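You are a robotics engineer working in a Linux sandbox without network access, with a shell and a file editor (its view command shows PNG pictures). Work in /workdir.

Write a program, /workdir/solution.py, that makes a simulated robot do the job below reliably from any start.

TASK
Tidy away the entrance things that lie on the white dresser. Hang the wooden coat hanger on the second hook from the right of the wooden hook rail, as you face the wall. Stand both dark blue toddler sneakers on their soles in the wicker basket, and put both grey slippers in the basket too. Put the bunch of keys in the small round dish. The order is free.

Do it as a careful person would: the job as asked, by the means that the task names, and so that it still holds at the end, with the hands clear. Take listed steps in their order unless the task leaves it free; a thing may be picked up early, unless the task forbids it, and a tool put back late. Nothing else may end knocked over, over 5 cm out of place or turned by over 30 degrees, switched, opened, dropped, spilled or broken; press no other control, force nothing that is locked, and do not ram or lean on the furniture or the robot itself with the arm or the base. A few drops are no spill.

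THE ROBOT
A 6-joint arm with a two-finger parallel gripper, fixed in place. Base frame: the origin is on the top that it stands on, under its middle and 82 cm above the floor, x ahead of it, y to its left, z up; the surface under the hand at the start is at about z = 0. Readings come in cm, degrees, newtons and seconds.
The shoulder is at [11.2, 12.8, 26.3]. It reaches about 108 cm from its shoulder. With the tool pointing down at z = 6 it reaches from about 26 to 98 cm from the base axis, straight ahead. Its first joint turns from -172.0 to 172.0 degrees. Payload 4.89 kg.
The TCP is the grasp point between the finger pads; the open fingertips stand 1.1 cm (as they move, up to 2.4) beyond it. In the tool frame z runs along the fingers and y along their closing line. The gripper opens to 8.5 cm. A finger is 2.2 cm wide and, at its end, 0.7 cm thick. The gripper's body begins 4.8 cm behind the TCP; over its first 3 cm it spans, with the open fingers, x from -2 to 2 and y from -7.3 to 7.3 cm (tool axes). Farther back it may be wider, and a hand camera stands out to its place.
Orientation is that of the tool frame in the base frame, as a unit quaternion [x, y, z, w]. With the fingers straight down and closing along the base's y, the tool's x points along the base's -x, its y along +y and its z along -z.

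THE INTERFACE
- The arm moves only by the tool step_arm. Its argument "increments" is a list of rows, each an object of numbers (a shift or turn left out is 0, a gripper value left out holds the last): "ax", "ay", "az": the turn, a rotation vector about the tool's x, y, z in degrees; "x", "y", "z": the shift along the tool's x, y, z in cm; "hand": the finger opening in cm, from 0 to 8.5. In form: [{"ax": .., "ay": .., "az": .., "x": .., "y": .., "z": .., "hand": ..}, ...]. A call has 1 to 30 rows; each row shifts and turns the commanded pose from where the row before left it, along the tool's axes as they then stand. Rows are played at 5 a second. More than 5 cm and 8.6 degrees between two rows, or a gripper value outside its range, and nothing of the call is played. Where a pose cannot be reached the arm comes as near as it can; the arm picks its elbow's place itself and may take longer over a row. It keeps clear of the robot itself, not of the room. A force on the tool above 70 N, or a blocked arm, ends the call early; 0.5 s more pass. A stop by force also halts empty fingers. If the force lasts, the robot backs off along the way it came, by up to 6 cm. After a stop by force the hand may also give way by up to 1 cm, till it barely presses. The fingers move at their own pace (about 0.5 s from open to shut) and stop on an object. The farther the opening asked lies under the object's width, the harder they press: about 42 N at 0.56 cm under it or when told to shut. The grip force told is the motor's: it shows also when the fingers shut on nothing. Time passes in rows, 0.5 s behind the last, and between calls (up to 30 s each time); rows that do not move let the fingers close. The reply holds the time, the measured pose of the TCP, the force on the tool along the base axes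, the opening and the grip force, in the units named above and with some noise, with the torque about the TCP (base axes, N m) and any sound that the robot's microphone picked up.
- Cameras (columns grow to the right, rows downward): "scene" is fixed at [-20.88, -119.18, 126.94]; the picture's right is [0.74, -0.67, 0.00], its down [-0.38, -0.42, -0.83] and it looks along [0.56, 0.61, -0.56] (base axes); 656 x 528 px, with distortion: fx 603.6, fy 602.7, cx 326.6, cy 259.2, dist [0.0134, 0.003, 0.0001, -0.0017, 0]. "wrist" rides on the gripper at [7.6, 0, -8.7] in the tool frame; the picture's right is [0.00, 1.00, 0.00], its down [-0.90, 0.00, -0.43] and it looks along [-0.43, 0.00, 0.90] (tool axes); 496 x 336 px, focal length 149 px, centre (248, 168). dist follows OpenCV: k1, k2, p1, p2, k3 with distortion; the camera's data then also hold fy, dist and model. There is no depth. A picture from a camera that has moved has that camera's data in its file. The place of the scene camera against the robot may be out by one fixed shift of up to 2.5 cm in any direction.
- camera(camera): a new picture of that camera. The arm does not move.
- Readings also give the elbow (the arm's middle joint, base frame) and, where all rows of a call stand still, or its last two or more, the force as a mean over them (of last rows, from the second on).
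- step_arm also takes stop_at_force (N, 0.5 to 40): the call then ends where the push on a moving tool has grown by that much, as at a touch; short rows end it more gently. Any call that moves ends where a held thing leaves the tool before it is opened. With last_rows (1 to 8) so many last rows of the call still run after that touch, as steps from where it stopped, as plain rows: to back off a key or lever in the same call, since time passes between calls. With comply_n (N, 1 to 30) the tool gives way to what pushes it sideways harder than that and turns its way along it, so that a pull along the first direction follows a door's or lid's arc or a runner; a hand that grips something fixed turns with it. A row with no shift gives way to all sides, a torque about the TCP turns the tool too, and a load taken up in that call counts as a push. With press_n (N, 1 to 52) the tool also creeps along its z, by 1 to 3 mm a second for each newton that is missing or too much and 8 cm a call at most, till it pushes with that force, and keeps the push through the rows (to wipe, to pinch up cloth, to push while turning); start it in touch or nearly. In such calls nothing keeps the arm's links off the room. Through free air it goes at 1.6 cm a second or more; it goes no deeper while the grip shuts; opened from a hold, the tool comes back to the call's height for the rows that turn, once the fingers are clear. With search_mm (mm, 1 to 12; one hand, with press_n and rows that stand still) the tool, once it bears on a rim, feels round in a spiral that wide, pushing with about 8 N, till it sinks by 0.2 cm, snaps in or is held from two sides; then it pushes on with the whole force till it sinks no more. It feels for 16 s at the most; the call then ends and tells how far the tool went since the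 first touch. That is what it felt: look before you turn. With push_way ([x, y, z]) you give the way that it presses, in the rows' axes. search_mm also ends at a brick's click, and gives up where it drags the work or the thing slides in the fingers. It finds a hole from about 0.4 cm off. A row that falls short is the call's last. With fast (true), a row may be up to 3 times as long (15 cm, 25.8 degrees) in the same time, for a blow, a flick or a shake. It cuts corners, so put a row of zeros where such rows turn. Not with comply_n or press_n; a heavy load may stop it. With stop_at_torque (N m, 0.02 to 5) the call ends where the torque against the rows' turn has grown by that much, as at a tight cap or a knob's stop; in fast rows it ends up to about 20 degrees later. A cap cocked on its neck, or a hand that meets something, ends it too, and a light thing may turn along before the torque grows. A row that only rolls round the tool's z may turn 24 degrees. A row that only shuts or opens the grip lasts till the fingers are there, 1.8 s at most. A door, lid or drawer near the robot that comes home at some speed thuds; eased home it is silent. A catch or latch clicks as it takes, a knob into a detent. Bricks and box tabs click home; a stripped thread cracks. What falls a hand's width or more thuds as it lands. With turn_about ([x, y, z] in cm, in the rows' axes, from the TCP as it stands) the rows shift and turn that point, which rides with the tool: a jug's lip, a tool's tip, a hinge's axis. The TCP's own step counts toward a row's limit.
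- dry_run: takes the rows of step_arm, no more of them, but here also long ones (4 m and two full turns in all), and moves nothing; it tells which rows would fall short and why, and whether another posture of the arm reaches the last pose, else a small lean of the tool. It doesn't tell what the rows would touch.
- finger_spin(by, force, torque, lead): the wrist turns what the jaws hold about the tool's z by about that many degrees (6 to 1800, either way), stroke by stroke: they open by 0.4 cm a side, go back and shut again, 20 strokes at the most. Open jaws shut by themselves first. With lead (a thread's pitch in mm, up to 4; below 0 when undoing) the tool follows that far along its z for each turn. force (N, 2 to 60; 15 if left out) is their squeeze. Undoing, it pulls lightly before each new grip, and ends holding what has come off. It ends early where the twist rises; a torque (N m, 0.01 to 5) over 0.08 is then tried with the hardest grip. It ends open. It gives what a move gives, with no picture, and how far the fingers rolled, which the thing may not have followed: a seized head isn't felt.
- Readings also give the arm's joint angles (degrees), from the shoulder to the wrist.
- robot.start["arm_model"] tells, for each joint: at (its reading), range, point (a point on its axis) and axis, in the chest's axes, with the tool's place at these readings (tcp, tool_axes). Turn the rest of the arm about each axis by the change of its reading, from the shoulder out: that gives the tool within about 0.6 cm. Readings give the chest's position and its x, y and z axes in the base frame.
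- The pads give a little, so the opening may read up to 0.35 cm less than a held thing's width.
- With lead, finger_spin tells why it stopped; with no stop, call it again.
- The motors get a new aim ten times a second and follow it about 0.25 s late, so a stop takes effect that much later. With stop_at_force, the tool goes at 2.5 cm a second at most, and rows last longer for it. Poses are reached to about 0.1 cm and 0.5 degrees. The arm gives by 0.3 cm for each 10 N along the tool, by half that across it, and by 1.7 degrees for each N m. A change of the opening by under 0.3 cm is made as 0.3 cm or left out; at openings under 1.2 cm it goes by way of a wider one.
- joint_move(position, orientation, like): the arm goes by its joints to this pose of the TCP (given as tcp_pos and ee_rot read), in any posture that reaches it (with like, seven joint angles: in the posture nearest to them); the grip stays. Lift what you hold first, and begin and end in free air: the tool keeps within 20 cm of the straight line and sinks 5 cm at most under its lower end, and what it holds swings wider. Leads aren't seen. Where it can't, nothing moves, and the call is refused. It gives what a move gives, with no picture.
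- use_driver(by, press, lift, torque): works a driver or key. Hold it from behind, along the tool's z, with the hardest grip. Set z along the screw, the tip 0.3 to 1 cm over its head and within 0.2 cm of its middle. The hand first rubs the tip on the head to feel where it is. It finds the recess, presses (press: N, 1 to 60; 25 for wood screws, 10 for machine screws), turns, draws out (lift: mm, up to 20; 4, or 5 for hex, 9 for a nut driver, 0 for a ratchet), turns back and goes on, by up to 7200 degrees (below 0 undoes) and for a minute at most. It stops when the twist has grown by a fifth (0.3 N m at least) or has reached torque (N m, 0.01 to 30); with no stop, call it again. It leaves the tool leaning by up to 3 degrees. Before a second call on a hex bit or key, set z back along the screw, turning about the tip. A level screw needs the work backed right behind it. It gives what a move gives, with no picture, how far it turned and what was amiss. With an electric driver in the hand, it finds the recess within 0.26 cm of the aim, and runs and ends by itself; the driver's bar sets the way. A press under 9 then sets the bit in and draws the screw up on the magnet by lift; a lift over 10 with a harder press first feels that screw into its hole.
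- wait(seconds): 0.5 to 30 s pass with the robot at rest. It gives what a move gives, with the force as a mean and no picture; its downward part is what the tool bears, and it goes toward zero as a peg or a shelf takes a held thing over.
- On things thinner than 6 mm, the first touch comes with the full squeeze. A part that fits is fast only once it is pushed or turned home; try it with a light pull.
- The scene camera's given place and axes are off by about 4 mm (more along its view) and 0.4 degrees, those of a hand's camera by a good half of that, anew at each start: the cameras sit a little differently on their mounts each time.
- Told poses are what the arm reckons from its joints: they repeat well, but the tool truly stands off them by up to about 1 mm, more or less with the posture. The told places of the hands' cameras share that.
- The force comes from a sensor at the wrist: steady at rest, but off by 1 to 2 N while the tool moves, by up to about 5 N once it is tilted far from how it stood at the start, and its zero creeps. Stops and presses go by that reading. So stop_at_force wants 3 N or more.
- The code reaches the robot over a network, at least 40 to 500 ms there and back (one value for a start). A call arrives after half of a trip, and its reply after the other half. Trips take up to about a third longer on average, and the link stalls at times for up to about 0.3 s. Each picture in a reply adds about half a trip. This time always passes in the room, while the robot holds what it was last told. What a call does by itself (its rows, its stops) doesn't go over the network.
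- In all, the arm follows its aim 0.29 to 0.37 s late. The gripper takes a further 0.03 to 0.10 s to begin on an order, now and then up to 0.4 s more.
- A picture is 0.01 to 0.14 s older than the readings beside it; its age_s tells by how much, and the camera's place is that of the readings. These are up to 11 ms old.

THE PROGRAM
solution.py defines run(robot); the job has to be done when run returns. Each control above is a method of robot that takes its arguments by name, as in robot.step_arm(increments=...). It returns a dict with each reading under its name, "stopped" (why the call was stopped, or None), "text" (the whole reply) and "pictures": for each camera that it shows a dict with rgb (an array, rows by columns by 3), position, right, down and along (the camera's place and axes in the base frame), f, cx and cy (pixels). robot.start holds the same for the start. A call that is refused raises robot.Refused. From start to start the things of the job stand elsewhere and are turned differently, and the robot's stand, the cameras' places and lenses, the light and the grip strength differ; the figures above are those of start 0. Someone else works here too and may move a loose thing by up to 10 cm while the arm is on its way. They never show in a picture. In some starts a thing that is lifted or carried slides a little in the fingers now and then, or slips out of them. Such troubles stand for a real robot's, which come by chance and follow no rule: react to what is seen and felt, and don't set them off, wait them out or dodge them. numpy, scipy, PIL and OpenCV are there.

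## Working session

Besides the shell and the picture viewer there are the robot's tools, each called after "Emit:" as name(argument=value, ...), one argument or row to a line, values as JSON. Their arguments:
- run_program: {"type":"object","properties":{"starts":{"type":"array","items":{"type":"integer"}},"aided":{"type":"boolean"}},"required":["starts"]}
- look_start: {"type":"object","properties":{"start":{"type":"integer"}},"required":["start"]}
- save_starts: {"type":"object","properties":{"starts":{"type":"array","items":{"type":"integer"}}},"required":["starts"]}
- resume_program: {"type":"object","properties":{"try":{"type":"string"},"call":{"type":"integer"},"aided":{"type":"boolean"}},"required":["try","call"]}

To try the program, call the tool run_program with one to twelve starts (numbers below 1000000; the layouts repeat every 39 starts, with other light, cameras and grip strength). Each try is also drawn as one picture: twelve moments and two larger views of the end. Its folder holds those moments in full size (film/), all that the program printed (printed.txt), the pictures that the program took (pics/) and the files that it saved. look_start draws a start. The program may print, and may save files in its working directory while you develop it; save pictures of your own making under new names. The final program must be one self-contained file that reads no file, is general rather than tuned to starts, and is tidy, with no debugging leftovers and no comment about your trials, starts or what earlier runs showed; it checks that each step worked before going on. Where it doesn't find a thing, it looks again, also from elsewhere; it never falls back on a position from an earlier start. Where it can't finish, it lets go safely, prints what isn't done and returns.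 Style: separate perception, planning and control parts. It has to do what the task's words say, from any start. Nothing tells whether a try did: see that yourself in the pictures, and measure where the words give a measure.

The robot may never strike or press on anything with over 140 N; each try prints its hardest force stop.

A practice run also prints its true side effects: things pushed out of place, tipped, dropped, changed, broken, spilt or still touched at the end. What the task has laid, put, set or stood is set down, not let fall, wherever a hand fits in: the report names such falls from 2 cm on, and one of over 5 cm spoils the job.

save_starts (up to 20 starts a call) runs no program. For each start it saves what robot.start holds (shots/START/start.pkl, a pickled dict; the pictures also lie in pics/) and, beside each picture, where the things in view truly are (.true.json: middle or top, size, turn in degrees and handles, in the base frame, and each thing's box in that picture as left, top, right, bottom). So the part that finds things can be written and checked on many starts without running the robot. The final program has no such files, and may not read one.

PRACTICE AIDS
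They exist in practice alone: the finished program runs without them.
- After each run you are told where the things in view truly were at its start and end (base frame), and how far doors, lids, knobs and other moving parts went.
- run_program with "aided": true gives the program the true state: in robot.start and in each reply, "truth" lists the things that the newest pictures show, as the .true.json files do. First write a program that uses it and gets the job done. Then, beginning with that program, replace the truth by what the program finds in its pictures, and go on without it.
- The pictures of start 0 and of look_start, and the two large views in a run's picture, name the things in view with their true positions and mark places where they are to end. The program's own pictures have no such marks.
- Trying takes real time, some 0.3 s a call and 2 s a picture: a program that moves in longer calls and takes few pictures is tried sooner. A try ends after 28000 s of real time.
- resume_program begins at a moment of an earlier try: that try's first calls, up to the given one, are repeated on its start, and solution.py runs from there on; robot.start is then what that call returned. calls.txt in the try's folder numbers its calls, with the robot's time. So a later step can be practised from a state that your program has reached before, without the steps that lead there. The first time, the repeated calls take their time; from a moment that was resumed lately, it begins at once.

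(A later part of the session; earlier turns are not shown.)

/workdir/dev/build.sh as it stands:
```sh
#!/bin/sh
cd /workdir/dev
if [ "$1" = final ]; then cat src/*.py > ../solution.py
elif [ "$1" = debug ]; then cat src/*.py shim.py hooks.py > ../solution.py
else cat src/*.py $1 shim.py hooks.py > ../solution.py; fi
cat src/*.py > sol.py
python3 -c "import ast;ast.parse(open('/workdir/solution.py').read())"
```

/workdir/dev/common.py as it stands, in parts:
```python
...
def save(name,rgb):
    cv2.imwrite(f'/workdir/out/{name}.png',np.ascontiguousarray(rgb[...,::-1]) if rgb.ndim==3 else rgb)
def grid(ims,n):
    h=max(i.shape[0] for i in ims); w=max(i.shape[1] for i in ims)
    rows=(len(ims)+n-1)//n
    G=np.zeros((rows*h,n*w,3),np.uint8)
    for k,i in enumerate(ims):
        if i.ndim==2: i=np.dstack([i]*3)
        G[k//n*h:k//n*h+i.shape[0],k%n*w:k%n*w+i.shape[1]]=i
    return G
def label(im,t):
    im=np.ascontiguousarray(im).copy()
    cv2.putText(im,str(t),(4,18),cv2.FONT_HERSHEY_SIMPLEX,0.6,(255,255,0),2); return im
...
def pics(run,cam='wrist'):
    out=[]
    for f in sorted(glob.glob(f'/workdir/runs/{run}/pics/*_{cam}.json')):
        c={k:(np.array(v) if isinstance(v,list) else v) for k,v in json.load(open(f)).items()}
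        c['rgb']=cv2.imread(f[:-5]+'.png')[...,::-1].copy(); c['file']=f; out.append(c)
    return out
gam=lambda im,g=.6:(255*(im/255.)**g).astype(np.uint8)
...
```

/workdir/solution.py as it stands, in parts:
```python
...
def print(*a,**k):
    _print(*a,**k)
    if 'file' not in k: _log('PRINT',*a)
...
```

Emit:
run_program(
  starts=[32,227,71,7,46,2,13,26],
  aided=true,
)

```text
start 32: the program ran to its end; ended at 360 s after 185 calls; force stops 0; side effects: none; picture: runs/046_start32/film.png
truly, at the start (base frame, cm): wooden hanger middle [91.0, -19.4, 0.7], turned -45.0 degrees; fourth hook rail hook top [76.6, 7.4, 66.8], turned -45.0 degrees; right toddler sneaker middle [35.9, 1.7, 3.6], turned 130.0 degrees; basket top [61.5, 2.1, 0.8], turned -45.0 degrees; left toddler sneaker middle [25.1, -20.2, 3.6], turned -77.0 degrees; left kids slipper middle [37.4, -35.3, 2.3], turned 111.0 degrees; right kids slipper middle [55.1, -24.7, 2.2], turned 12.0 degrees; bunch of keys middle [60.8, -56.0, 0.3], turned 30.0 degrees; key dish top [76.5, -67.6, 0.8], turned 21.0 degrees
truly, at the end (base frame, cm): wooden hanger middle [77.4, 7.9, 55.2], turned -39.0 degrees; fourth hook rail hook top [76.6, 7.4, 66.8], turned -45.0 degrees; right toddler sneaker middle [57.8, 5.0, 4.4], turned 41.0 degrees; basket top [61.5, 2.1, 0.8], turned -45.0 degrees; left toddler sneaker middle [63.3, 0.5, 4.4], turned -140.0 degrees; left kids slipper middle [68.4, -8.7, 3.1], turned 41.0 degrees; right kids slipper middle [52.2, 9.9, 3.0], turned 57.0 degrees; bunch of keys middle [77.0, -67.9, 1.4], turned -125.0 degrees; key dish top [76.5, -67.6, 0.8], turned 21.0 degrees; hat basket middle [61.5, 2.1, 6.5], turned -45.0 degrees; folding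 umbrella middle [29.2, 12.5, 2.6], turned 45.0 degrees; wallet middle [53.4, 28.0, 0.9], turned -35.0 degrees
truly, parts that move: key cabinet door turns from 0 (shut) to 105 (open) degrees: 0 at the start, 0 to 0 on the way, 0 at the end; top right hall dresser drawer slides from 0 (shut) to 633 (open) mm: 0 at the start, 0 to 0 on the way, 0 at the end
Trouble: the fingers did not get round the slipper.
Trouble: the slipper slipped out of the fingers.
Everything is tidied away.

start 227: the program ran to its end; ended at 492 s after 222 calls; force stops 0; side effects: none; picture: runs/046_start227/film.png
truly, at the start (base frame, cm): wooden hanger middle [91.0, -19.4, 0.7], turned -45.0 degrees; fourth hook rail hook top [76.6, 7.4, 66.8], turned -45.0 degrees; right toddler sneaker middle [35.9, 1.7, 3.6], turned 130.0 degrees; basket top [61.5, 2.1, 0.8], turned -45.0 degrees; left toddler sneaker middle [25.1, -20.2, 3.6], turned -77.0 degrees; left kids slipper middle [37.4, -35.3, 2.3], turned 111.0 degrees; right kids slipper middle [55.1, -24.7, 2.2], turned 12.0 degrees; bunch of keys middle [60.8, -56.0, 0.3], turned 30.0 degrees; key dish top [76.5, -67.6, 0.8], turned 21.0 degrees
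truly, at the end (base frame, cm): wooden hanger middle [77.4, 8.1, 55.3], turned -55.0 degrees; fourth hook rail hook top [76.6, 7.4, 66.8], turned -45.0 degrees; right toddler sneaker middle [63.5, -0.3, 4.4], turned 45.0 degrees; basket top [61.5, 2.2, 0.8], turned -45.0 degrees; left toddler sneaker middle [59.4, 6.0, 4.4], turned 42.0 degrees; left kids slipper middle [52.9, 10.0, 3.1], turned 47.0 degrees; right kids slipper middle [68.6, -5.7, 3.0], turned 44.0 degrees; bunch of keys middle [76.3, -67.5, 1.4], turned -120.0 degrees; key dish top [76.5, -67.6, 0.8], turned 20.0 degrees; hat basket middle [61.5, 2.2, 6.5], turned -45.0 degrees; folding umbrella middle [29.2, 12.5, 2.6], turned 45.0 degrees; wallet middle [53.4, 28.0, 0.9], turned -35.0 degrees
truly, parts that move: key cabinet door turns from 0 (shut) to 105 (open) degrees: 0 at the start, 0 to 0 on the way, 0 at the end; top right hall dresser drawer slides from 0 (shut) to 633 (open) mm: 0 at the start, 0 to 0 on the way, 0 at the end; key cabinet lock turns from 0 (shut) to 90 (open) degrees: 0 at the start, 0 to 0 on the way, 0 at the end
Trouble: the hanger has sagged in the fingers.
Everything is tidied away.

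start 71: the program ran to its end; ended at 387 s after 201 calls; force stops 0; side effects: none; picture: runs/046_start71/film.png
truly, at the start (base frame, cm): wooden hanger middle [91.0, -19.4, 0.7], turned -45.0 degrees; fourth hook rail hook top [76.6, 7.4, 66.8], turned -45.0 degrees; right toddler sneaker middle [35.9, 1.7, 3.6], turned 130.0 degrees; basket top [61.5, 2.1, 0.8], turned -45.0 degrees; left toddler sneaker middle [25.1, -20.2, 3.6], turned -77.0 degrees; left kids slipper middle [37.4, -35.3, 2.3], turned 111.0 degrees; right kids slipper middle [55.1, -24.7, 2.2], turned 12.0 degrees; bunch of keys middle [60.8, -56.0, 0.3], turned 30.0 degrees; key dish top [76.5, -67.6, 0.8], turned 21.0 degrees
truly, at the end (base frame, cm): wooden hanger middle [77.4, 8.0, 55.3], turned -46.0 degrees; fourth hook rail hook top [76.6, 7.4, 66.8], turned -45.0 degrees; right toddler sneaker middle [57.9, 4.7, 4.4], turned 43.0 degrees; basket top [61.5, 2.1, 0.8], turned -45.0 degrees; left toddler sneaker middle [63.8, -0.6, 4.4], turned -139.0 degrees; left kids slipper middle [68.8, -6.2, 3.1], turned 42.0 degrees; right kids slipper middle [53.0, 9.9, 3.0], turned 56.0 degrees; bunch of keys middle [76.7, -67.8, 1.4], turned -131.0 degrees; key dish top [76.5, -67.6, 0.8], turned 21.0 degrees; hat basket middle [61.5, 2.1, 6.5], turned -45.0 degrees; folding umbrella middle [29.2, 12.5, 2.6], turned 45.0 degrees; wallet middle [53.4, 28.0, 0.9], turned -35.0 degrees
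truly, parts that move: key cabinet door turns from 0 (shut) to 105 (open) degrees: 0 at the start, 0 to 0 on the way, 0 at the end; key cabinet lock turns from 0 (shut) to 90 (open) degrees: 0 at the start, 0 to 0 on the way, 0 at the end; top right hall dresser drawer slides from 0 (shut) to 633 (open) mm: 0 at the start, 0 to 0 on the way, 0 at the end
Trouble: the keys slipped out of the fingers.
Everything is tidied away.

start 7: the program ran to its end; ended at 447 s after 212 calls; force stops 0; side effects: none; picture: runs/046_start7/film.png
truly, at the start (base frame, cm): wooden hanger middle [98.1, 50.6, 0.7], turned 0.0 degrees; fourth hook rail hook top [69.0, 59.4, 66.8], turned 0.0 degrees; right toddler sneaker middle [28.7, 3.5, 3.6], turned -49.0 degrees; basket top [62.0, 45.0, 0.8], turned 0.0 degrees; left toddler sneaker middle [59.4, -1.8, 3.6], turned -11.0 degrees; left kids slipper middle [49.1, 24.5, 2.3], turned -19.0 degrees; right kids slipper middle [65.9, 9.1, 2.2], turned -10.0 degrees; bunch of keys middle [94.7, 27.6, 0.3], turned -62.0 degrees; key dish top [103.4, -3.6, 0.8], turned 9.0 degrees
truly, at the end (base frame, cm): wooden hanger middle [69.1, 60.3, 55.3], turned -6.0 degrees; fourth hook rail hook top [69.0, 59.4, 66.8], turned 0.0 degrees; right toddler sneaker middle [58.2, 45.6, 4.4], turned -94.0 degrees; basket top [61.8, 44.9, 0.8], turned 0.0 degrees; left toddler sneaker middle [65.5, 45.0, 4.4], turned 91.0 degrees; left kids slipper middle [50.2, 44.9, 3.1], turned -97.0 degrees; right kids slipper middle [73.0, 44.9, 3.0], turned -90.0 degrees; bunch of keys middle [103.4, -3.6, 1.4], turned -73.0 degrees; key dish top [103.4, -3.6, 0.8], turned 9.0 degrees; hat basket middle [61.8, 44.9, 6.5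], turned 0.0 degrees; folding umbrella middle [31.8, 29.5, 2.6], turned 90.0 degrees; wallet middle [38.0, 57.5, 0.9], turned 10.0 degrees
truly, parts that move: key cabinet door turns from 0 (shut) to 105 (open) degrees: 0 at the start, 0 to 0 on the way, 0 at the end; top right hall dresser drawer slides from 0 (shut) to 633 (open) mm: 0 at the start, 0 to 0 on the way, 0 at the end; top left hall dresser drawer slides from 0 (shut) to 633 (open) mm: 0 at the start, 0 to 0 on the way, 0 at the end; middle right hall dresser drawer slides from 0 (shut) to 633 (open) mm: 0 at the start, 0 to 0 on the way, 0 at the end
Trouble: the hanger slipped out of the fingers.
Everything is tidied away.

start 46: the program ran to its end; ended at 448 s after 190 calls; force stops 0; side effects: none; picture: runs/046_start46/film.png
truly, at the start (base frame, cm): wooden hanger middle [98.1, 50.6, 0.7], turned 0.0 degrees; fourth hook rail hook top [69.0, 59.4, 66.8], turned 0.0 degrees; right toddler sneaker middle [28.7, 3.5, 3.6], turned -49.0 degrees; basket top [62.0, 45.0, 0.8], turned 0.0 degrees; left toddler sneaker middle [59.4, -1.8, 3.6], turned -11.0 degrees; left kids slipper middle [49.1, 24.5, 2.3], turned -19.0 degrees; right kids slipper middle [65.9, 9.1, 2.2], turned -10.0 degrees; bunch of keys middle [94.7, 27.6, 0.3], turned -62.0 degrees; key dish top [103.4, -3.6, 0.8], turned 9.0 degrees
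truly, at the end (base frame, cm): wooden hanger middle [69.0, 60.3, 55.3], turned -6.0 degrees; fourth hook rail hook top [69.0, 59.4, 66.8], turned 0.0 degrees; right toddler sneaker middle [57.3, 44.7, 4.4], turned -84.0 degrees; basket top [60.9, 44.9, 0.8], turned -1.0 degrees; left toddler sneaker middle [64.1, 44.1, 4.4], turned -89.0 degrees; left kids slipper middle [49.5, 44.6, 3.1], turned -96.0 degrees; right kids slipper middle [72.0, 45.1, 3.0], turned -91.0 degrees; bunch of keys middle [103.7, -3.6, 1.4], turned -68.0 degrees; key dish top [103.4, -3.6, 0.8], turned 9.0 degrees; hat basket middle [60.9, 44.9, 6.5], turned -1.0 degrees; folding umbrella middle [31.8, 29.5, 2.6], turned 90.0 degrees; wallet middle [38.0, 57.5, 0.9], turned 10.0 degrees
truly, parts that move: key cabinet door turns from 0 (shut) to 105 (open) degrees: 0 at the start, 0 to 0 on the way, 0 at the end; top right hall dresser drawer slides from 0 (shut) to 633 (open) mm: 0 at the start, 0 to 0 on the way, 0 at the end; top left hall dresser drawer slides from 0 (shut) to 633 (open) mm: 0 at the start, 0 to 0 on the way, 0 at the end; middle right hall dresser drawer slides from 0 (shut) to 633 (open) mm: 0 at the start, 0 to 0 on the way, 0 at the end
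Everything is tidied away.

start 2: the program ran to its end; ended at 459 s after 199 calls; force stops 0; side effects: none; picture: runs/046_start2/film.png
truly, at the start (base frame, cm): wooden hanger middle [21.9, -50.6, 0.7], turned 180.0 degrees; fourth hook rail hook top [51.0, -59.4, 66.8], turned 180.0 degrees; right toddler sneaker middle [88.1, -5.3, 3.6], turned -29.0 degrees; basket top [58.0, -45.0, 0.8], turned 180.0 degrees; left toddler sneaker middle [70.9, -3.4, 3.6], turned 33.0 degrees; left kids slipper middle [52.5, -5.8, 2.3], turned 82.0 degrees; right kids slipper middle [31.0, -16.4, 2.2], turned -169.0 degrees; bunch of keys middle [24.9, -27.1, 0.3], turned 44.0 degrees; key dish top [37.5, -4.3, 0.8], turned -171.0 degrees; key cabinet door middle [4.9, -56.7, 56.0], turned to 0.0 degrees (shut 0.0, open 105.0)
truly, at the end (base frame, cm): wooden hanger middle [50.9, -60.4, 55.3], turned 173.0 degrees; fourth hook rail hook top [51.0, -59.4, 66.8], turned 180.0 degrees; right toddler sneaker middle [54.0, -45.3, 4.4], turned -84.0 degrees; basket top [58.0, -45.0, 0.8], turned 180.0 degrees; left toddler sneaker middle [62.2, -44.7, 4.4], turned 86.0 degrees; left kids slipper middle [70.0, -44.9, 3.1], turned 87.0 degrees; right kids slipper middle [47.3, -44.6, 3.0], turned -89.0 degrees; bunch of keys middle [37.4, -3.7, 1.4], turned 84.0 degrees; key dish top [37.5, -4.0, 0.8], turned -172.0 degrees; hat basket middle [58.0, -45.0, 6.5], turned 180.0 degrees; folding umbrella middle [88.2, -29.5, 2.6], turned -90.0 degrees; wallet middle [82.0, -57.5, 0.9], turned -170.0 degrees
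truly, parts that move: key cabinet door turns from 0 (shut) to 105 (open) degrees: 0 at the start, 0 to 0 on the way, 0 at the end; key cabinet lock turns from 0 (shut) to 90 (open) degrees: 0 at the start, 0 to 0 on the way, 0 at the end; top right hall dresser drawer slides from 0 (shut) to 633 (open) mm: 0 at the start, 0 to 0 on the way, 0 at the end; middle right hall dresser drawer slides from 0 (shut) to 633 (open) mm: 0 at the start, 0 to 0 on the way, 0 at the end
Trouble: the sneaker slipped out of the fingers.
Trouble: the sneaker slipped out of the fingers.
Everything is tidied away.

start 13: the program ran to its end; ended at 378 s after 178 calls; force stops 0; side effects: none; picture: runs/046_start13/film.png
truly, at the start (base frame, cm): wooden hanger middle [98.1, -26.4, 0.7], turned -45.0 degrees; fourth hook rail hook top [83.7, 0.3, 66.8], turned -45.0 degrees; right toddler sneaker middle [44.2, -14.7, 3.6], turned -63.0 degrees; basket top [68.6, -4.9, 0.8], turned -45.0 degrees; left toddler sneaker middle [38.9, -32.6, 3.6], turned -148.0 degrees; left kids slipper middle [58.0, -28.4, 2.3], turned 45.0 degrees; right kids slipper middle [68.9, -35.7, 2.2], turned -22.0 degrees; bunch of keys middle [79.8, -47.9, 0.3], turned -95.0 degrees; key dish top [81.9, -70.5, 0.8], turned 29.0 degrees
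truly, at the end (base frame, cm): wooden hanger middle [85.7, 2.2, 55.4], turned -45.0 degrees; fourth hook rail hook top [83.7, 0.3, 66.8], turned -45.0 degrees; right toddler sneaker middle [65.4, -1.8, 4.4], turned -138.0 degrees; basket top [68.6, -4.9, 0.8], turned -45.0 degrees; left toddler sneaker middle [70.4, -6.9, 4.4], turned -132.0 degrees; left kids slipper middle [76.5, -12.8, 3.1], turned 42.0 degrees; right kids slipper middle [60.0, 3.5, 3.0], turned 49.0 degrees; bunch of keys middle [82.3, -70.9, 1.3], turned -119.0 degrees; key dish top [81.8, -70.7, 0.8], turned 28.0 degrees; hat basket middle [68.6, -4.9, 6.5], turned -45.0 degrees; folding umbrella middle [36.3, 5.5, 2.6], turned 45.0 degrees; wallet middle [60.4, 20.9, 0.9], turned -35.0 degrees
truly, parts that move: key cabinet door turns from 0 (shut) to 105 (open) degrees: 0 at the start, 0 to 0 on the way, 0 at the end; top right hall dresser drawer slides from 0 (shut) to 633 (open) mm: 0 at the start, 0 to 0 on the way, 0 at the end; middle right hall dresser drawer slides from 0 (shut) to 633 (open) mm: 0 at the start, 0 to 0 on the way, 0 at the end
Everything is tidied away.

start 26: the program ran to its end; ended at 412 s after 182 calls; force stops 0; side effects: none; picture: runs/046_start26/film.png
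truly, at the start (base frame, cm): wooden hanger middle [105.1, -33.5, 0.7], turned -45.0 degrees; right toddler sneaker middle [47.3, -14.6, 3.6], turned 6.0 degrees; basket top [75.7, -12.0, 0.8], turned -45.0 degrees; left toddler sneaker middle [46.5, -40.0, 3.6], turned 38.0 degrees; left kids slipper middle [61.0, -26.9, 2.3], turned -39.0 degrees; right kids slipper middle [74.2, -44.6, 2.2], turned 45.0 degrees; bunch of keys middle [84.2, -46.9, 0.3], turned -158.0 degrees; key dish top [60.6, -57.3, 0.8], turned -104.0 degrees
truly, at the end (base frame, cm): right toddler sneaker middle [77.5, -14.2, 4.4], turned 47.0 degrees; basket top [75.2, -11.7, 0.8], turned -46.0 degrees; left toddler sneaker middle [72.6, -9.0, 4.4], turned 43.0 degrees; left kids slipper middle [82.5, -20.4, 3.1], turned 34.0 degrees; right kids slipper middle [66.7, -3.6, 3.0], turned 50.0 degrees; bunch of keys middle [60.4, -57.6, 1.5], turned -153.0 degrees; key dish top [60.6, -57.3, 0.8], turned -104.0 degrees; hat basket middle [75.2, -11.7, 6.5], turned -46.0 degrees; folding umbrella middle [43.3, -1.6, 2.6], turned 45.0 degrees; wallet middle [67.5, 13.8, 0.9], turned -35.0 degrees
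truly, parts that move: key cabinet door turns from 0 (shut) to 105 (open) degrees: 0 at the start, 0 to 0 on the way, 0 at the end; top right hall dresser drawer slides from 0 (shut) to 633 (open) mm: 0 at the start, 0 to 0 on the way, 0 at the end; middle right hall dresser drawer slides from 0 (shut) to 633 (open) mm: 0 at the start, 0 to 0 on the way, 0 at the end
Everything is tidied away.
```

```bash
cd /workdir/dev; rm -rf src_v7; cp -r src src_v7; cat > t1.py <<'E'
from common import *
import sys
ims=[]
for r in sys.argv[1:]:
    P=pics(r)
    W=[c for c in P if abs(c['along'][2])<0.6]
    ims.append(label(gam(W[-1]['rgb']),r))
save('a',grid(ims,2))
E
python3 t1.py 046_start26 046_start13; cat src/35_scene.py
```

```text
# ---- What is known of the room ----------------------------------------------

@dataclass(eq=False)
class Thing:
    """One of the things of the job."""
    kinds: tuple
    sighting: Sighting = None
    done: bool = False
    handled: bool = False                    # it has been let go, and may lie in any way

    @property
    def name(self):
        return self.kinds[0].name

    @property
    def pose(self):
        return self.sighting.pose

    def expect_at(self, pose):
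        self.sighting = replace(self.sighting, pose=pose)


class Scene:
    """Where everything is, kept up to date from views."""

    def __init__(self):
        self.wall = None
        self.basket, self.dish = Thing((BASKET,)), Thing((DISH,))
        self.hanger, self.keys = Thing((HANGER,)), Thing((KEYS, KEYS_OVERTURNED))
        self.sneakers = [Thing((SNEAKER,)) for _ in range(2)]
        self.slippers = [Thing((SLIPPER,)) for _ in range(2)]
        self.shoes = self.slippers + self.sneakers
        self.loose = [self.hanger, *self.sneakers, *self.slippers, self.dish, self.keys]
        self.clutter = np.zeros((0, 4))
        self.keep_out = []                   # boxes in which a fallen thing may stand
        self.mirages = []                    # sightings that a closer look has refuted
        self.failed_grasps = []              # tool poses that the fingers did not get to
        self.first_views, self.first_sightings = [], []

    @property
    def hook(self):
        return self.wall @ Pose((HOOK_PLACES[-2], 0, 0))

    @property
    def dresser(self):
        return Box(self.wall, (-45, -80, 0), (80, -2, 0))

    @property
    def basket_floor(self):
        floor = self.basket.pose.moved(BASKET_FLOOR * UP)
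        return Box(floor, (*-BASKET_INSIDE, 0), (*BASKET_INSIDE, 0))

    def sightings(self, *without):
        return [thing.sighting for thing in self.loose if thing.sighting and thing not in without]

    def in_basket(self, sighting):
        middle = self.basket.pose.local(sighting.middle)
        return bool((np.abs(middle[:2]) < BASKET_INSIDE).all() and middle[2] < BASKET_HEIGHT - 2)

    def is_stowed(self, shoe):
        """Sneakers have to stand on their soles, and slippers must leave them room for that."""
        if not self.in_basket(shoe.sighting):
            return False
        if shoe in self.sneakers:
            return shoe.pose.tilt < 20
        aside = np.abs(self.basket.pose.local(shoe.sighting.balls[:, :3])[:, 0]).min() > 6.5
        return aside or all(sneaker.done for sneaker in self.sneakers)

    def take_stock(self, views):
        """From views of the whole dresser, place all that is not known yet."""
        self.follow_basket(views)
        for thing in self.loose:
            if thing.sighting is None:
                thing.sighting = self.best_sighting(thing, views, self.dresser)
        known = [self.basket.sighting, *self.sightings()]
        self.clutter = find_clutter(views, self.dresser, [sighting.balls for sighting in known])
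        if not self.first_views:
            self.first_views, self.first_sightings = views, self.sightings()

    def is_background(self, sighting):
        """Whether the first views show the same there, though nothing of the job lay there."""
        if any(sighting.overlaps(first) for first in self.first_sightings):
            return False
        return judge(sighting.kind, self.first_views, sighting.pose).score > 0.6 * sighting.score

    def cuts_basket(self, sighting):
        """Whether the thing would have to pass through the basket's side to lie there."""
        low = placed(sighting.balls, self.basket.pose.inverse())
        low = low[low[:, 2] < BASKET_HEIGHT - 3]
        beyond = (np.abs(low[:, :2]) - BASKET_INSIDE).max(1) - low[:, 2] * sin(BASKET_FLARE)
        return (beyond - low[:, 3] < -1.0).any() and (beyond + low[:, 3] > 2.5).any()

    def is_credible(self, thing, sighting):
        if self.cuts_basket(sighting) or ROBOT_STAND[0].distance(sighting.middle) < 0:
            return False
        if not thing.handled:                # a first sighting is always checked from closer by
            return sighting.convincing(1.0 if thing.sighting else 0.85)
        if self.in_basket(sighting) and thing is not self.hanger:    # only wood is like wicker
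            return sighting.convincing(0.7)
        strictness = 0.75 if thing in self.shoes else 0.9
        return sighting.convincing(strictness) and not self.is_background(sighting)

    def best_sighting(self, thing, views, area, guess=None):
        """The best credible sighting of a thing in an area, or None."""
        found = []
        if guess and thing is self.hanger and guess.middle[2] > 1.5:
            found.append(refine(HANGER, views, guess.pose, ANY_WAY / 2, caution=0.02))
        elif guess:
            found.append(refine(guess.kind, views, guess.pose, level_freedom(guess.pose, 0.6, 3)))
        if thing.handled and thing is self.hanger and len(views) > 2:
            found += [replace(s, score=s.score - 0.05) for s in search_fallen_hanger(views, area)
                      if s.middle[2] > 1.5 and s.floor > -1.5]       # lying flat is more likely
        if thing.handled:
            for kind in thing.kinds:
                found += [s for s in search(kind, views, area, kind.rests) if not self.in_basket(s)]
                if area.distance(self.basket.pose.p) < BASKET_OUTSIDE[0]:
                    inside = search(kind, views, self.basket_floor, kind.rests)
                    found += filter(self.in_basket, inside)
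        else:
            found += search(thing.kinds[0], views, area, count=6 if guess else 12)
        others = self.sightings(thing) + ([] if guess else self.mirages)
        taken = [s for s in others if s.kind in thing.kinds or not thing.handled and not guess]
        return next(iter(distinct([s for s in found if self.is_credible(thing, s)], taken)), None)

    def follow(self, thing, views, reach=16):
        """Find a thing near where it was.  True if it is there."""
        found = self.best_sighting(thing, views, around(thing.pose.p, reach), thing.sighting)
        if found and thing.handled and thing in self.shoes:
            freedom = settling_freedom(found.pose)
            settled = refine(found.kind, views, found.pose, freedom, caution=0.02)
            found = settled if settled.score > found.score + 0.06 else found
        thing.sighting = found or thing.sighting
        return found is not None

    def confirm(self, thing, view):
        """Whether a close view shows a thing in its place, which it also corrects."""
        before = thing.sighting
        now = refine(before.kind, [view], before.pose, level_freedom(before.pose, 0.4, 3))
        shift, turn = before.pose.gap(now.pose)
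        there = now.score > 0.7 * now.kind.convincing and shift < 1.2 and turn < 10
        if there:
            thing.sighting = now
        return there

    def confirm_basket(self, view):
        """Whether a view from just above the basket shows it in its place."""
        pose = self.basket.pose
        return refine(BASKET, [view], pose, level_freedom(pose, 0.4, 1), caution=0.03).score > 0.42

    def follow_basket(self, views):
        """Keep up with the basket, and with what is in it, if it has been moved."""
        before = self.basket.pose
        found = [refine(BASKET, views, before, level_freedom(before, 0.7, 1.5))]
        if not found[0].convincing():
            found += find_moved_basket(views, before)
        now = max(found, key=lambda sighting: sighting.score * (sighting.seen > 0.6))
        if not now.convincing(0.8) or now.seen < 0.6:
            return
        if apart(now.pose.p, before.p) > 2:
            for shoe in self.shoes:
                if shoe.done:
                    shoe.expect_at(now.pose @ before.inverse() @ shoe.pose)
        self.basket.sighting = now

    def keys_are_in_dish(self, views):
        dish = self.dish.pose.p
        return any(s.convincing() and apart(s.pose.p, dish) < DISH_FLOOR_RADIUS
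                   for kind in self.keys.kinds
                   for s in search(kind, views, around(dish, 4, DISH_FLOOR + 0.2), count=4))
```

View /workdir/out/a.png

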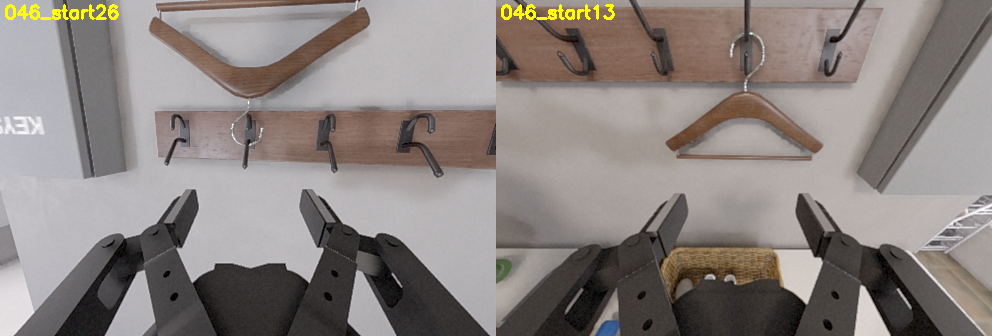

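```bash
cd /workdir/dev; cat src/30_perception.py
```

```text
# =============================================================================
# Perception: fitting the shapes of the things to pictures of the wrist camera
# =============================================================================

def ramp(value, zero, one):
    return np.clip((value - zero) / (one - zero), 0, 1)


@dataclass
class Pixels:
    """What is known of each pixel of a picture."""
    light: np.ndarray            # 1 is as light as the dresser's top nearby
    red: np.ndarray              # the logs of red and of blue over green
    blue: np.ndarray

    def neutral(self, width, glow=0.0):
        """How colourless it is, leaving out a warm glow such as wicker casts."""
        warmth = np.clip((self.red - self.blue) / 2, 0, glow)
        return ramp(np.hypot(self.red - warmth, self.blue + warmth), 2 * width, width)

    def contrast(self):
        light = np.log(cv2.GaussianBlur(self.light, (0, 0), 0.6))
        return cv2.morphologyEx(light, cv2.MORPH_GRADIENT, np.ones((3, 3), np.uint8))

    def lines(self):
        """The depth of thin dark lines, and the steepness of steps."""
        light = np.log(self.light)
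        filled = cv2.morphologyEx(light, cv2.MORPH_CLOSE, np.ones((5, 5), np.uint8))
        steep = np.hypot(cv2.Sobel(filled, -1, 1, 0), cv2.Sobel(filled, -1, 0, 1)) / 8
        return cv2.GaussianBlur(filled - light + steep, (0, 0), 0.5)


COLOURS = {                      # how well a pixel suits each colour, from 0 to 1
    "any": lambda p: np.ones_like(p.light),
    "white": lambda p: ramp(p.light, 0.5, 0.85) * p.neutral(0.07),
    "smooth": lambda p: ramp(p.light, 0.5, 0.8) * p.neutral(0.07) * ramp(p.contrast(), 0.14, 0.05),
    "grey": lambda p: ramp(p.light, 0.3, 0.45) * ramp(p.light, 1.0, 0.78) * p.neutral(0.07, 0.05),
    "dark": lambda p: ramp(p.light, 0.55, 0.3) * p.neutral(0.13),
    "black": lambda p: ramp(p.light, 0.5, 0.25) * ramp(p.red, 0.28, 0.12),
    "clutter": lambda p: np.maximum(ramp(p.light, 0.4, 0.28), 1 - p.neutral(0.12))
    * (1 - COLOURS["wicker"](p)) * (1 - COLOURS["wood"](p)),
    "metal": lambda p: ramp(p.light, 0.95, 0.55),
    "line": lambda p: 1 - 0.02 / np.maximum(p.lines() + 0.005, 0.02),
    "navy": lambda p: (ramp(p.light, 0.72, 0.45) * ramp(p.blue, -0.05, 0.08)
                       * ramp(p.red, -0.25, -0.1)),
    "blue": lambda p: ramp(p.blue - p.red, 0.05, 0.3) * ramp(p.blue, 0, 0.1),
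    "brass": lambda p: ramp(p.red - p.blue, 0.05, 0.3),
    "wicker": lambda p: (ramp(p.blue, -0.1, -0.27) * ramp(p.red, 0.03, 0.13)
                         * ramp(p.red + p.blue, 0.25, 0.05)),
    "wood": lambda p: (ramp(p.red, 0.07, 0.2) * ramp(p.red, 0.9, 0.65) * ramp(p.blue, 0.02, -0.07)
                       * ramp(p.red + p.blue, -0.15, -0.03)),
    "grain": lambda p: COLOURS["wood"](p) * ramp(p.red + 0.75 * p.blue, 0.02, 0.12),
}


class View:
    """A picture with its camera, freed of colour cast, and what the robot hides in it."""

    def __init__(self, picture, robot_balls):
        self.frame = Pose(picture["position"],
                          np.c_[picture["right"], picture["down"], picture["along"]])
        self.focal = float(picture["f"])
        self.centre = np.array([picture["cx"], picture["cy"]], float) - 0.5
        rgb = np.asarray(picture["rgb"], np.float32) + 8
        self.free = self._free_pixels(rgb.shape[:2], robot_balls)
        self.pixels = self._balanced(rgb)
        self._maps = {}

    def _free_pixels(self, shape, robot_balls):
        free = np.ones(shape, np.uint8)
        corners = unit(np.vstack([block((-1, 1), (-1, 1), (-1, 1)), np.eye(3), -np.eye(3)]))
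        for *middle, radius in robot_balls:
            local = self.frame.local(middle + 1.15 * radius * corners)
            if local[:, 2].min() > 0.3:
                pixels = self.project(self.frame.world(local)).clip(-5000, 5000)
                cv2.fillConvexPoly(free, cv2.convexHull(pixels.astype(np.int32)), 0)
        return cv2.erode(free, np.ones((3, 3), np.uint8)).astype(np.float32)

    def _balanced(self, rgb):
        light = rgb.mean(2)
        soft = cv2.GaussianBlur(rgb, (0, 0), 0.7)
        tint = np.log(soft[..., ::2] / soft[..., 1:2])
        bright = (self.free > 0) & (light > np.median(light[self.free > 0])) & (light < 250)
        cast = np.zeros(2, np.float32)
        for reach in (0.16, 0.1, 0.06, 0.04):
            near = bright & (np.abs(tint - cast).max(2) < reach)
            if near.sum() > 200:
                cast = np.median(tint[near], axis=0)
        plain = np.where(np.abs(tint - cast).max(2) < 0.08, soft.mean(2), 0) * self.free
        white = np.percentile(plain[plain > 0], 75) if plain.any() else light.max()
        nearby = cv2.morphologyEx(cv2.medianBlur(plain.astype(np.float32), 5), cv2.MORPH_CLOSE,
                                  np.ones((61, 61), np.uint8))
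        nearby = cv2.GaussianBlur(nearby.clip(0.7 * white, 1.25 * white), (0, 0), 8)
        return Pixels(light / nearby, tint[..., 0] - cast[0], tint[..., 1] - cast[1])

    def project(self, points):
        local = self.frame.local(points)
        return self.centre + self.focal * local[..., :2] / np.maximum(local[..., 2:], 0.05)

    def depth(self, points):
        return self.frame.local(points)[..., 2]

    def suits(self, colour):
        """Per pixel: how well it suits the colour, its lightness and warmth, and if it counts."""
        if colour not in self._maps:
            p = self.pixels
            layers = COLOURS[colour](p), np.log(p.light), (p.red - p.blue) / 2, self.free
            self._maps[colour] = np.dstack(layers).astype(np.float32)
        return self._maps[colour]

    def sample(self, colour, pixels):
        """The values of suits at a table of pixels, with lightness and warmth as a pair."""
        values = cv2.remap(self.suits(colour), pixels.astype(np.float32), None, cv2.INTER_LINEAR)
        return values[..., 0], values[..., 1:3], values[..., 3]


@dataclass
class Probes:
    """Points of a thing at which a view is asked whether it shows the thing there."""
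    colour: str
    points: np.ndarray           # in the thing's frame
    weights: np.ndarray
    outward: np.ndarray = None   # on an outline: the way out of it in the picture,
    inner: np.ndarray = None     # and how many pixels inward the middle lies
    thin: bool = False


class Outline:
    """The outline of a convex piece in a view."""

    def __init__(self, view, pose, corners):
        pixels = view.project(pose.world(corners)).clip(-3000, 3000)
        order = cv2.convexHull(pixels.astype(np.float32), returnPoints=False).ravel()
        self.corners, self.pixels = corners[order], pixels[order]
        self.sides = np.roll(self.pixels, -1, 0) - self.pixels
        self.outward = unit(self.sides[:, ::-1] * (1, -1))

    def inset(self, pixels):
        """How far inside it each pixel lies."""
        return ((self.pixels - pixels[:, None]) * self.outward).sum(2).min(1)

    def spread(self):
        """Points evenly along it, with the way out at each."""
        marks = np.r_[0, np.cumsum(np.linalg.norm(self.sides, axis=1) + 1e-9)]
        count = int(np.clip(marks[-1] / 3, 12, 70))
        at = np.interp((np.arange(count) + 0.5) / count * marks[-1], marks, range(len(marks)))
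        index, share = at.astype(int), (at % 1)[:, None]
        points = (1 - share) * self.corners[index] + share * np.roll(self.corners, -1, 0)[index]
        return points, self.outward[index]


def wire_probes(view, pose, wire):
    marks = np.r_[0, np.cumsum(np.linalg.norm(np.diff(wire.points, axis=0), axis=1))]
    count = int(np.clip(marks[-1] / 0.7, 4, 24))
    at = (np.arange(count) + 0.5) / count * marks[-1]
    points, ahead = (np.column_stack([np.interp(s, marks, axis) for axis in wire.points.T])
                     for s in (at, at + 0.05))
    eye = pose.local(view.frame.p)
    side = unit(np.cross(ahead - points, eye - points)) * wire.radius
    rims = np.vstack([points + side, points - side])
    across = view.project(pose.world(rims)) - view.project(pose.world(np.vstack([points] * 2)))
    return Probes(wire.colour, rims, np.full(2 * count, wire.weight * marks[-1] / count),
                  unit(across), np.linalg.norm(across, axis=1), thin=True)


def probes_of(kind, view, pose):
    """The probes along a thing's visible outlines and over its faces."""
    eye = pose.local(view.frame.p)
    shown = [piece for piece in kind.pieces if piece.facing is None
             or unit(eye - piece.corners.mean(0)) @ piece.facing > 0.2]
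    outlines = [Outline(view, pose, piece.corners) if isinstance(piece, Solid) else None
                for piece in shown]
    found = []
    for index, (piece, outline) in enumerate(zip(shown, outlines)):
        if outline is None:
            groups = [wire_probes(view, pose, piece)]
        else:
            points, outward = outline.spread()
            length = np.linalg.norm(np.roll(points, 1, 0) - points, axis=1) * piece.weight
            middle = points.mean(0)
            inner = ((view.project(pose.world(points)) - view.project(pose.world(middle)))
                     * outward).sum(1)
            face = middle + (points - middle) * np.resize((0.8, 0.3, 0.6), len(points))[:, None]
            groups = [Probes(piece.colour, points, length * piece.outlined, outward, inner),
                      Probes(piece.colour, face, length)]
        for probes in groups:
            pixels = view.project(pose.world(probes.points))
            for other, cover in enumerate(outlines):
                merges = shown[other].colour == piece.colour and probes.outward is not None
                hides = other > index and shown[other].colour != piece.colour
                if cover is not None and other != index and (merges or hides):
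                    ahead = pixels if probes.outward is None else pixels + probes.outward
                    probes.weights[cover.inset(ahead) > 0.3] = 0
            if probes.weights.any():
                found.append(probes)
    return found


def agreement(kind, views, pose, shifts, turns, slack):
    """How well the views show the thing, for poses near pose, and how much of it they see.

    The poses are given as shifts and turns in the thing's frame; slack (cm) is
    how far from an outline its two sides are compared.
    """
    sums = np.zeros((2, 2, len(shifts)))     # of outlines and faces: score and weight
    most_seen = 0.0
    for view in views:
        total = seen = 0.0
        nearness = min(1.0, 30 / cdist(pose.world(kind.balls[:, :3]), [view.frame.p]).min())
        for probes in probes_of(kind, view, pose):
            points = pose.world(probes.points @ turns.transpose(0, 2, 1) + shifts[:, None])
            pixels, depth = view.project(points), view.depth(pose.world(probes.points))
            weights = probes.weights * (depth > 2) * nearness
            if probes.outward is None:
                score, _, free = view.sample(probes.colour, pixels)
            else:
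                reach = np.maximum(slack * view.focal / np.maximum(depth, 2), 1.0)[:, None]
                inward = np.minimum(probes.inner[:, None], np.inf if probes.thin else reach)
                suits, tone, free = view.sample(probes.colour, pixels - inward * probes.outward)
                beyond, tone_beyond, free_beyond = view.sample(
                    probes.colour, pixels + np.maximum(2 * reach - inward, reach) * probes.outward)
                step = np.linalg.norm(tone - tone_beyond, axis=-1)
                score = 0.5 * (suits - beyond) + 0.6 * suits * step / (step + 0.25)
                free = free * free_beyond
            sums[int(probes.outward is None)] += (score * free) @ weights, free @ weights
            total += weights.sum()
            seen += free.mean(0) @ weights
        most_seen = max(most_seen, seen / (total + 1e-9))
    outline, face = sums[:, 0] / (sums[:, 1] + 3)
    return 0.7 * outline + 0.3 * face, most_seen


@dataclass
class Sighting:
    """Where a thing seems to be, how well the pictures agree, and how much of it they show."""
    kind: Kind
    pose: Pose
    score: float
    seen: float

    @property
    def balls(self):
        return placed(self.kind.balls, self.pose)

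    @property
    def floor(self):
        """The height of its lowest point."""
        return float(self.pose.world(self.kind.corners)[:, 2].min())

    @property
    def middle(self):
        return self.balls[:, :3].mean(0)

    def convincing(self, strictness=1.0):
        return self.score > strictness * self.kind.convincing and self.seen > 0.4

    def overlaps(self, other):
        return ball_gap(self.balls, other.balls) < -1.0


ANY_WAY = np.diag([0.6, 0.6, 0.6, 4, 4, 3])  # shifts and turns of a thing that rests on no surface


def level_freedom(pose, shift, turn):
    """Shifts and turns, in a thing's frame, that slide it over a level surface."""
    x, y, z = pose.R
    return np.array([[*x * shift, 0, 0, 0], [*y * shift, 0, 0, 0], [0, 0, 0, *z * turn]])


def settling_freedom(pose):
    """How a thing may shift and tip as it is let go."""
    return np.vstack([level_freedom(pose, 0.6, 4), [*pose.R[2] * 0.3, 0, 0, 0],
                      [0, 0, 0, 10, 0, 0], [0, 0, 0, 0, 4, 0]])


def clearest(views, points, count=3):
    """The few views that show the points from nearest and most fully."""
    def worth(view):
        free = view.sample("any", view.project(points)[None])[2] * (view.depth(points) > 2)
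        return free.mean() ** 2 / np.linalg.norm(points.mean(0) - view.frame.p) ** 2

    return sorted(views, key=worth, reverse=True)[:count]


def judge(kind, views, pose, slack=0.0):
    """The sighting of a thing at just that pose."""
    views = clearest(views, pose.world(kind.balls[:, :3]))
    score, seen = agreement(kind, views, pose, np.zeros((1, 3)), np.eye(3)[None], slack)
    return Sighting(kind, pose, float(score[0]), seen)


def refine(kind, views, pose, freedom, rounds=8, caution=0.0):
    """Improve a pose along the rows of freedom (shift and turn), each a typical error.

    With caution, each such error that it departs by has to gain that much score.
    """
    views = clearest(views, pose.world(kind.balls[:, :3]))
    random = np.random.default_rng(0)
    count = 40 * len(freedom)
    spread, departure = np.eye(len(freedom)), np.zeros(len(freedom))
    for _ in range(rounds):
        draws = random.standard_normal((count, len(freedom))) @ spread
        draws[0] = 0
        steps = draws @ freedom
        turns = Rotation.from_rotvec(steps[:, 3:], degrees=True).as_matrix()
        slack = 0.6 * np.linalg.norm(steps[:, :3].std(0))
        scores, _ = agreement(kind, views, pose, steps[:, :3], turns, slack)
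        scores -= caution * np.hypot(0.5, departure + draws).sum(1)
        elite = draws[np.argsort(-scores)[:count // 8]]
        departure += elite.mean(0)
        step = elite.mean(0) @ freedom
        pose = pose @ Pose(step[:3], Rotation.from_rotvec(step[3:], degrees=True).as_matrix())
        spread = np.linalg.cholesky(0.75 * np.cov(elite.T) + 0.22 * spread.T @ spread).T
    return judge(kind, views, pose)


def seen_from_above(views, colour, points, steepness=4, doubt=0.02):
    """The mean of how well the views suit a colour at a table of points.

    Steep views count most, and doubt counts as a view that says no.
    """
    total, count = 0.0, doubt
    for view in views:
        suits, _, free = view.sample(colour, view.project(points))
        weight = free * np.maximum(unit(view.frame.p - points)[..., 2], 0) ** steepness
        weight = weight * (view.depth(points) > 2)
        total, count = total + suits * weight, count + weight
    return (total / count).astype(np.float32)


def footprints(kind, pose, cell):
    """Per colour of a thing: a piece of it, its height, and the mask from above."""
    shapes = [(piece, pose.world(piece.corners if isinstance(piece, Solid) else piece.points))
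              for piece in kind.pieces
              if piece.facing is None or (pose.R @ piece.facing)[2] > 0.5]
    half = int(max(np.abs(points[:, :2]).max() for _, points in shapes) / cell) + 4
    masks, looks = {}, {}
    for piece, points in shapes:
        mask = np.zeros((2 * half + 1,) * 2, np.uint8)
        cells = np.round(16 * (points[:, :2] / cell + half)).astype(np.int32)
        if isinstance(piece, Solid):
            cv2.fillConvexPoly(mask, cv2.convexHull(cells), 1, shift=4)
        else:
            cv2.polylines(mask, [cells], False, 1, shift=4)
        masks = {colour: other & ~mask for colour, other in masks.items()} | {
            piece.colour: masks.get(piece.colour, 0) | mask}
        looks[piece.colour] = piece, points[:, 2].mean()
    return [(*looks[colour], mask) for colour, mask in masks.items() if mask.any()]


def proposals(kind, views, area, rest, cell, count):
    """Rough poses at which a thing, resting in one way, may lie on the floor of an area."""
    grid = area.floor(cell)
    yaws = np.arange(0, kind.period, 12)
    layers, scores = {}, []
    for yaw in yaws:
        score = 0
        for piece, height, mask in footprints(kind, Pose(R=rot_z(yaw)) @ rest, cell):
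            if piece.colour not in layers:
                layers[piece.colour] = seen_from_above(views, piece.colour, grid + height * UP)
            ring = ndimage.binary_dilation(mask, iterations=3) & (mask == 0)
            kernel = piece.weight * (mask / mask.sum() - piece.outlined * ring / ring.sum())
            score = score + cv2.filter2D(layers[piece.colour], -1, kernel.astype(np.float32),
                                         borderType=cv2.BORDER_REPLICATE)
        scores.append(score)
    scores = np.array(scores)
    peaks = np.argwhere((scores == ndimage.maximum_filter(scores, (7, 5, 5), mode="wrap"))
                        & (scores > 0.05))
    peaks = peaks[np.argsort(-scores[tuple(peaks.T)])][:count]
    return [Pose(grid[row, column], area.frame.R @ rot_z(yaws[turn])) @ rest
            for turn, row, column in peaks]


def distinct(sightings, taken=()):
    """The sightings that run neither into a better one nor into what is taken."""
    kept = []
    for sighting in sorted(sightings, key=lambda s: -s.score):
        if not any(sighting.overlaps(other) for other in [*kept, *taken]):
            kept.append(sighting)
    return kept


def search(kind, views, area, rests=(Pose(),), count=8):
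    """Sightings of a kind of thing on the floor of an area, the best first."""
    rough = [refine(kind, views, pose, level_freedom(pose, 1.3 * kind.cell, 8), rounds=3)
             for rest in rests for pose in proposals(kind, views, area, rest, kind.cell, count)]
    rough.sort(key=lambda sighting: -sighting.score)
    return distinct([refine(kind, views, s.pose, level_freedom(s.pose, 0.6 * kind.cell, 4), 5)
                     for s in rough[:count // 2 + len(rests)]])


def around(point, reach, height=0.0):
    """The square area about a point."""
    return Box(Pose((point[0], point[1], 0)), (-reach, -reach, height), (reach, reach, height))


def best(sightings):
    return max(sightings, key=lambda sighting: sighting.score)


def held_freedom(hold, pads, shifts, turns):
    """How a held thing may shift along the tool's axes, and turn about a point between the pads."""
    grip = hold.local(pads)
    return np.array([[*axis * size, 0, 0, 0] for axis, size in zip(hold.R, shifts)]
                    + [[*np.cross(grip, np.radians(axis * size)), *axis * size]
                       for axis, size in zip(hold.R, turns)])


def see_held_shoe(kind, view, tool, hold):
    """The sighting of a held shoe, which can slide along the pads and pivot between them."""
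    def fit(start, caution):
        freedom = held_freedom(start, (0, 0, 0), (0.5, 0.15, 0.4), (2.0, 5.0, 1.5))
        return refine(kind, [view], tool @ start, freedom, 14, caution)

    stayed = fit(hold, 0.05)
    slid = best(fit(Pose((0, 0, 1), rot_y(pivot)) @ hold, 0.01) for pivot in (0, -14, -28, 14))
    return slid if slid.score > stayed.score + 0.14 else stayed


def see_held_hanger(view, tool, hold, taken):
    """The sighting of the held hanger, which sags about the place where it was taken."""
    pads = Pose((0, 0, 2))
    starts = [pads @ Pose(R=rot_y(pivot)) @ pads.inverse() @ taken for pivot in range(-60, 25, 6)]
    return best(refine(HANGER_CLOSE_UP, [view], tool @ start,
                       held_freedom(start, pads.p, (0.4, 0.2, 0.3), (4, 3, 2.5)), 12, caution=0.006)
                for start in [hold, *starts])


def came_along(left, view, rise):
    """Whether a thing that was let go has followed the hand as that rose."""
    freedom = 2 * settling_freedom(left.pose)
    now = best(refine(left.kind, [view], left.pose.moved(share * rise * UP), freedom, rounds=12)
               for share in (0, 0.5, 1, 1.2))
    return now.convincing(0.8) and now.middle[2] - left.middle[2] > 0.5 * rise


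def find_hanging(views, hook):
    """The hanger if it hangs on the hook, else None."""
    found = best(refine(HANGER, views, hanger_at(hook, overturned, *HANGING), ANY_WAY, rounds=12)
                 for overturned in (False, True))
    x, y, z = hook.local(found.pose.world(HANGER_LOOP))
    return found if found.convincing() and abs(x) < 2 and -7.5 < y and abs(z - 64) < 2 else None


def search_fallen_hanger(views, area, height=36):
    """Sightings of the hanger however it lies or leans, from where several views all show wood.

    Pairs of such places are tried as twin points of its two arms.
    """
    def shows_face(pose):                    # edge on, any strip of wood would pass for it
        return any(abs(unit(view.frame.p - pose.p) @ pose.R[:, 2]) > 0.5
                   for view in clearest(views, pose.world(shape)))

    grid = area.floor(1.0)
    wood = np.pad([seen_from_above(views, "grain", grid + z * UP, steepness=0, doubt=1.0)
                   for z in range(height)], 1)
    corner = area.frame @ Pose(np.subtract(area.low, 1))
    places = np.argwhere(wood >= 0.75 * wood.max())[:, ::-1]
    a, b = np.random.default_rng(0).choice(places, (2, 20000))
    span = np.linalg.norm(a - b, axis=1)
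    a, b, span = (values[(span > 14) & (span < 34)][:4000] for values in (a, b, span))
    if not len(span):
        return []
    across = np.repeat(unit(a - b), 24, 0)
    angles = np.resize(np.arange(0, 360, 15), len(across))
    turns = Rotation.from_rotvec(across * angles[:, None], degrees=True)
    upward = turns.apply(unit(np.cross(across, (0.01, 0.02, 1))))
    axes = np.stack([across, upward, np.cross(across, upward)], -1)
    origins = np.repeat((a + b) / 2, 24, 0) - np.einsum(
        "nij,nj->ni", axes, np.repeat(hanger_arm(span / 2) * (0, 1, 1), 24, 0))
    shape = np.vstack([hanger_arm(np.linspace(-17, 17, 18)), np.linspace(*HANGER_BAR, 9)])
    cells = np.rint(shape @ axes.transpose(0, 2, 1) + origins[:, None]).astype(int)
    scores = wood[tuple(cells[..., ::-1].clip(0, np.subtract(wood.shape, 1)).T)].mean(0)
    starts = []
    for pose in filter(shows_face, (corner @ Pose(origins[index], axes[index])
                                    for index in np.argsort(-scores)[:600])):
        if all(cdist(pose.world(shape), other.world(shape)).min(1).max() > 4 for other in starts):
            starts.append(pose)
    found = [refine(HANGER, views, pose @ rest, ANY_WAY, rounds=14)
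             for pose in starts[:6] for rest in HANGER.rests]
    return [sighting for sighting in found if shows_face(sighting.pose)]


def find_rail(views, wall):
    """The best sighting of the rail on a wall that is roughly known."""
    starts = [wall @ Pose((x, y, 0)) for x in np.arange(-27.5, 28, 5.5) for y in (-5, 0, 5)]
    starts.sort(key=lambda pose: -judge(RAIL, views, pose, slack=3).score)
    return best(refine(RAIL, views, pose, level_freedom(pose, 2.5, 2)) for pose in starts[:3])


def find_moved_basket(views, before):
    """The best sighting of the basket, which may have been shifted and turned a little."""
    starts = [before @ Pose.flat(x, y, turn) for x, y, turn in itertools.product(
        range(-10, 11, 4), range(-10, 11, 4), (-24, -12, 0, 12, 24))]
    starts.sort(key=lambda pose: -judge(BASKET, views, pose, slack=1.5).score)
    rough = [refine(BASKET, views, pose, level_freedom(pose, 2, 6), 5) for pose in starts[:6]]
    return [refine(BASKET, views, s.pose, level_freedom(s.pose, 0.7, 1.5)) for s in rough]


def measure_wall(views, wall):
    """The wall's frame from close views of the rail, allowing for a camera that nods a little."""
    freedom = np.vstack([level_freedom(wall, 0.35, 0.5), [0, 0, 0.25, 0, 0, 0]])
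    rail = best(refine(RAIL, views, wall @ Pose((0, depth, 0)), freedom, rounds=10)
                for depth in np.arange(-2.4, 2.5, 0.8))
    return Pose((*rail.pose.p[:2], 0), rail.pose.R)


def find_clutter(views, area, known):
    """Balls that fill what stands in an area besides the known things."""
    cell, heights = 1.6, np.arange(0.8, CLUTTER_HEIGHT - 1, 1.6)
    grid = area.floor(cell)
    top = np.zeros(grid.shape[:2])
    for below, height in zip([0, *heights], heights):
        points = grid + height * UP
        shown = empty = 0
        for view in views:
            suits, _, free = view.sample("clutter", view.project(points))
            counts = (free > 0.99) & (view.depth(points) > 2)
            shown, empty = shown + counts, empty + counts * (1 - suits)
        top[(shown >= 2) & (empty < 0.28 * shown) & (top == below)] = height
    top[~ndimage.binary_opening(top > 0, np.ones((2, 2)))] = 0
    balls = np.c_[(grid + top[..., None] * UP)[top > 0], np.full((top > 0).sum(), 0.9)]
    for thing in known:
        spans = np.linalg.norm(balls[:, None, :2] - thing[:, :2], axis=-1) - thing[:, 3]
        balls = balls[spans.min(1) > 2.0]
    return balls
```

```bash
cd /workdir/dev; sh build.sh final; cd ..; awk 'length>100' solution.py | wc -l; python3 -m pyflakes solution.py 2>&1 | head; grep -n "truth\|open(\|pickle\|_log" solution.py; python3 - <<'E'
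import ast,re
src=open('/workdir/solution.py').read()
t=ast.parse(src)
names=set()
for n in ast.walk(t):
    if isinstance(n,(ast.FunctionDef,ast.ClassDef)): names.add(n.name)
    if isinstance(n,ast.Name) and isinstance(n.ctx,ast.Store) and n.id.isupper(): names.add(n.id)
    if isinstance(n,ast.Attribute) and isinstance(n.ctx,ast.Store): names.add(n.attr)
print([n for n in names if len(re.findall(r'\b'+n+r'\b',src))<2])
E
wc -l solution.py; md5sum solution.py
```

```text
0
python3.13: No module named pyflakes
['__matmul__', '__post_init__']
2412 solution.py
4153511aeffb99081ec7c0570d9a6362  solution.py
```

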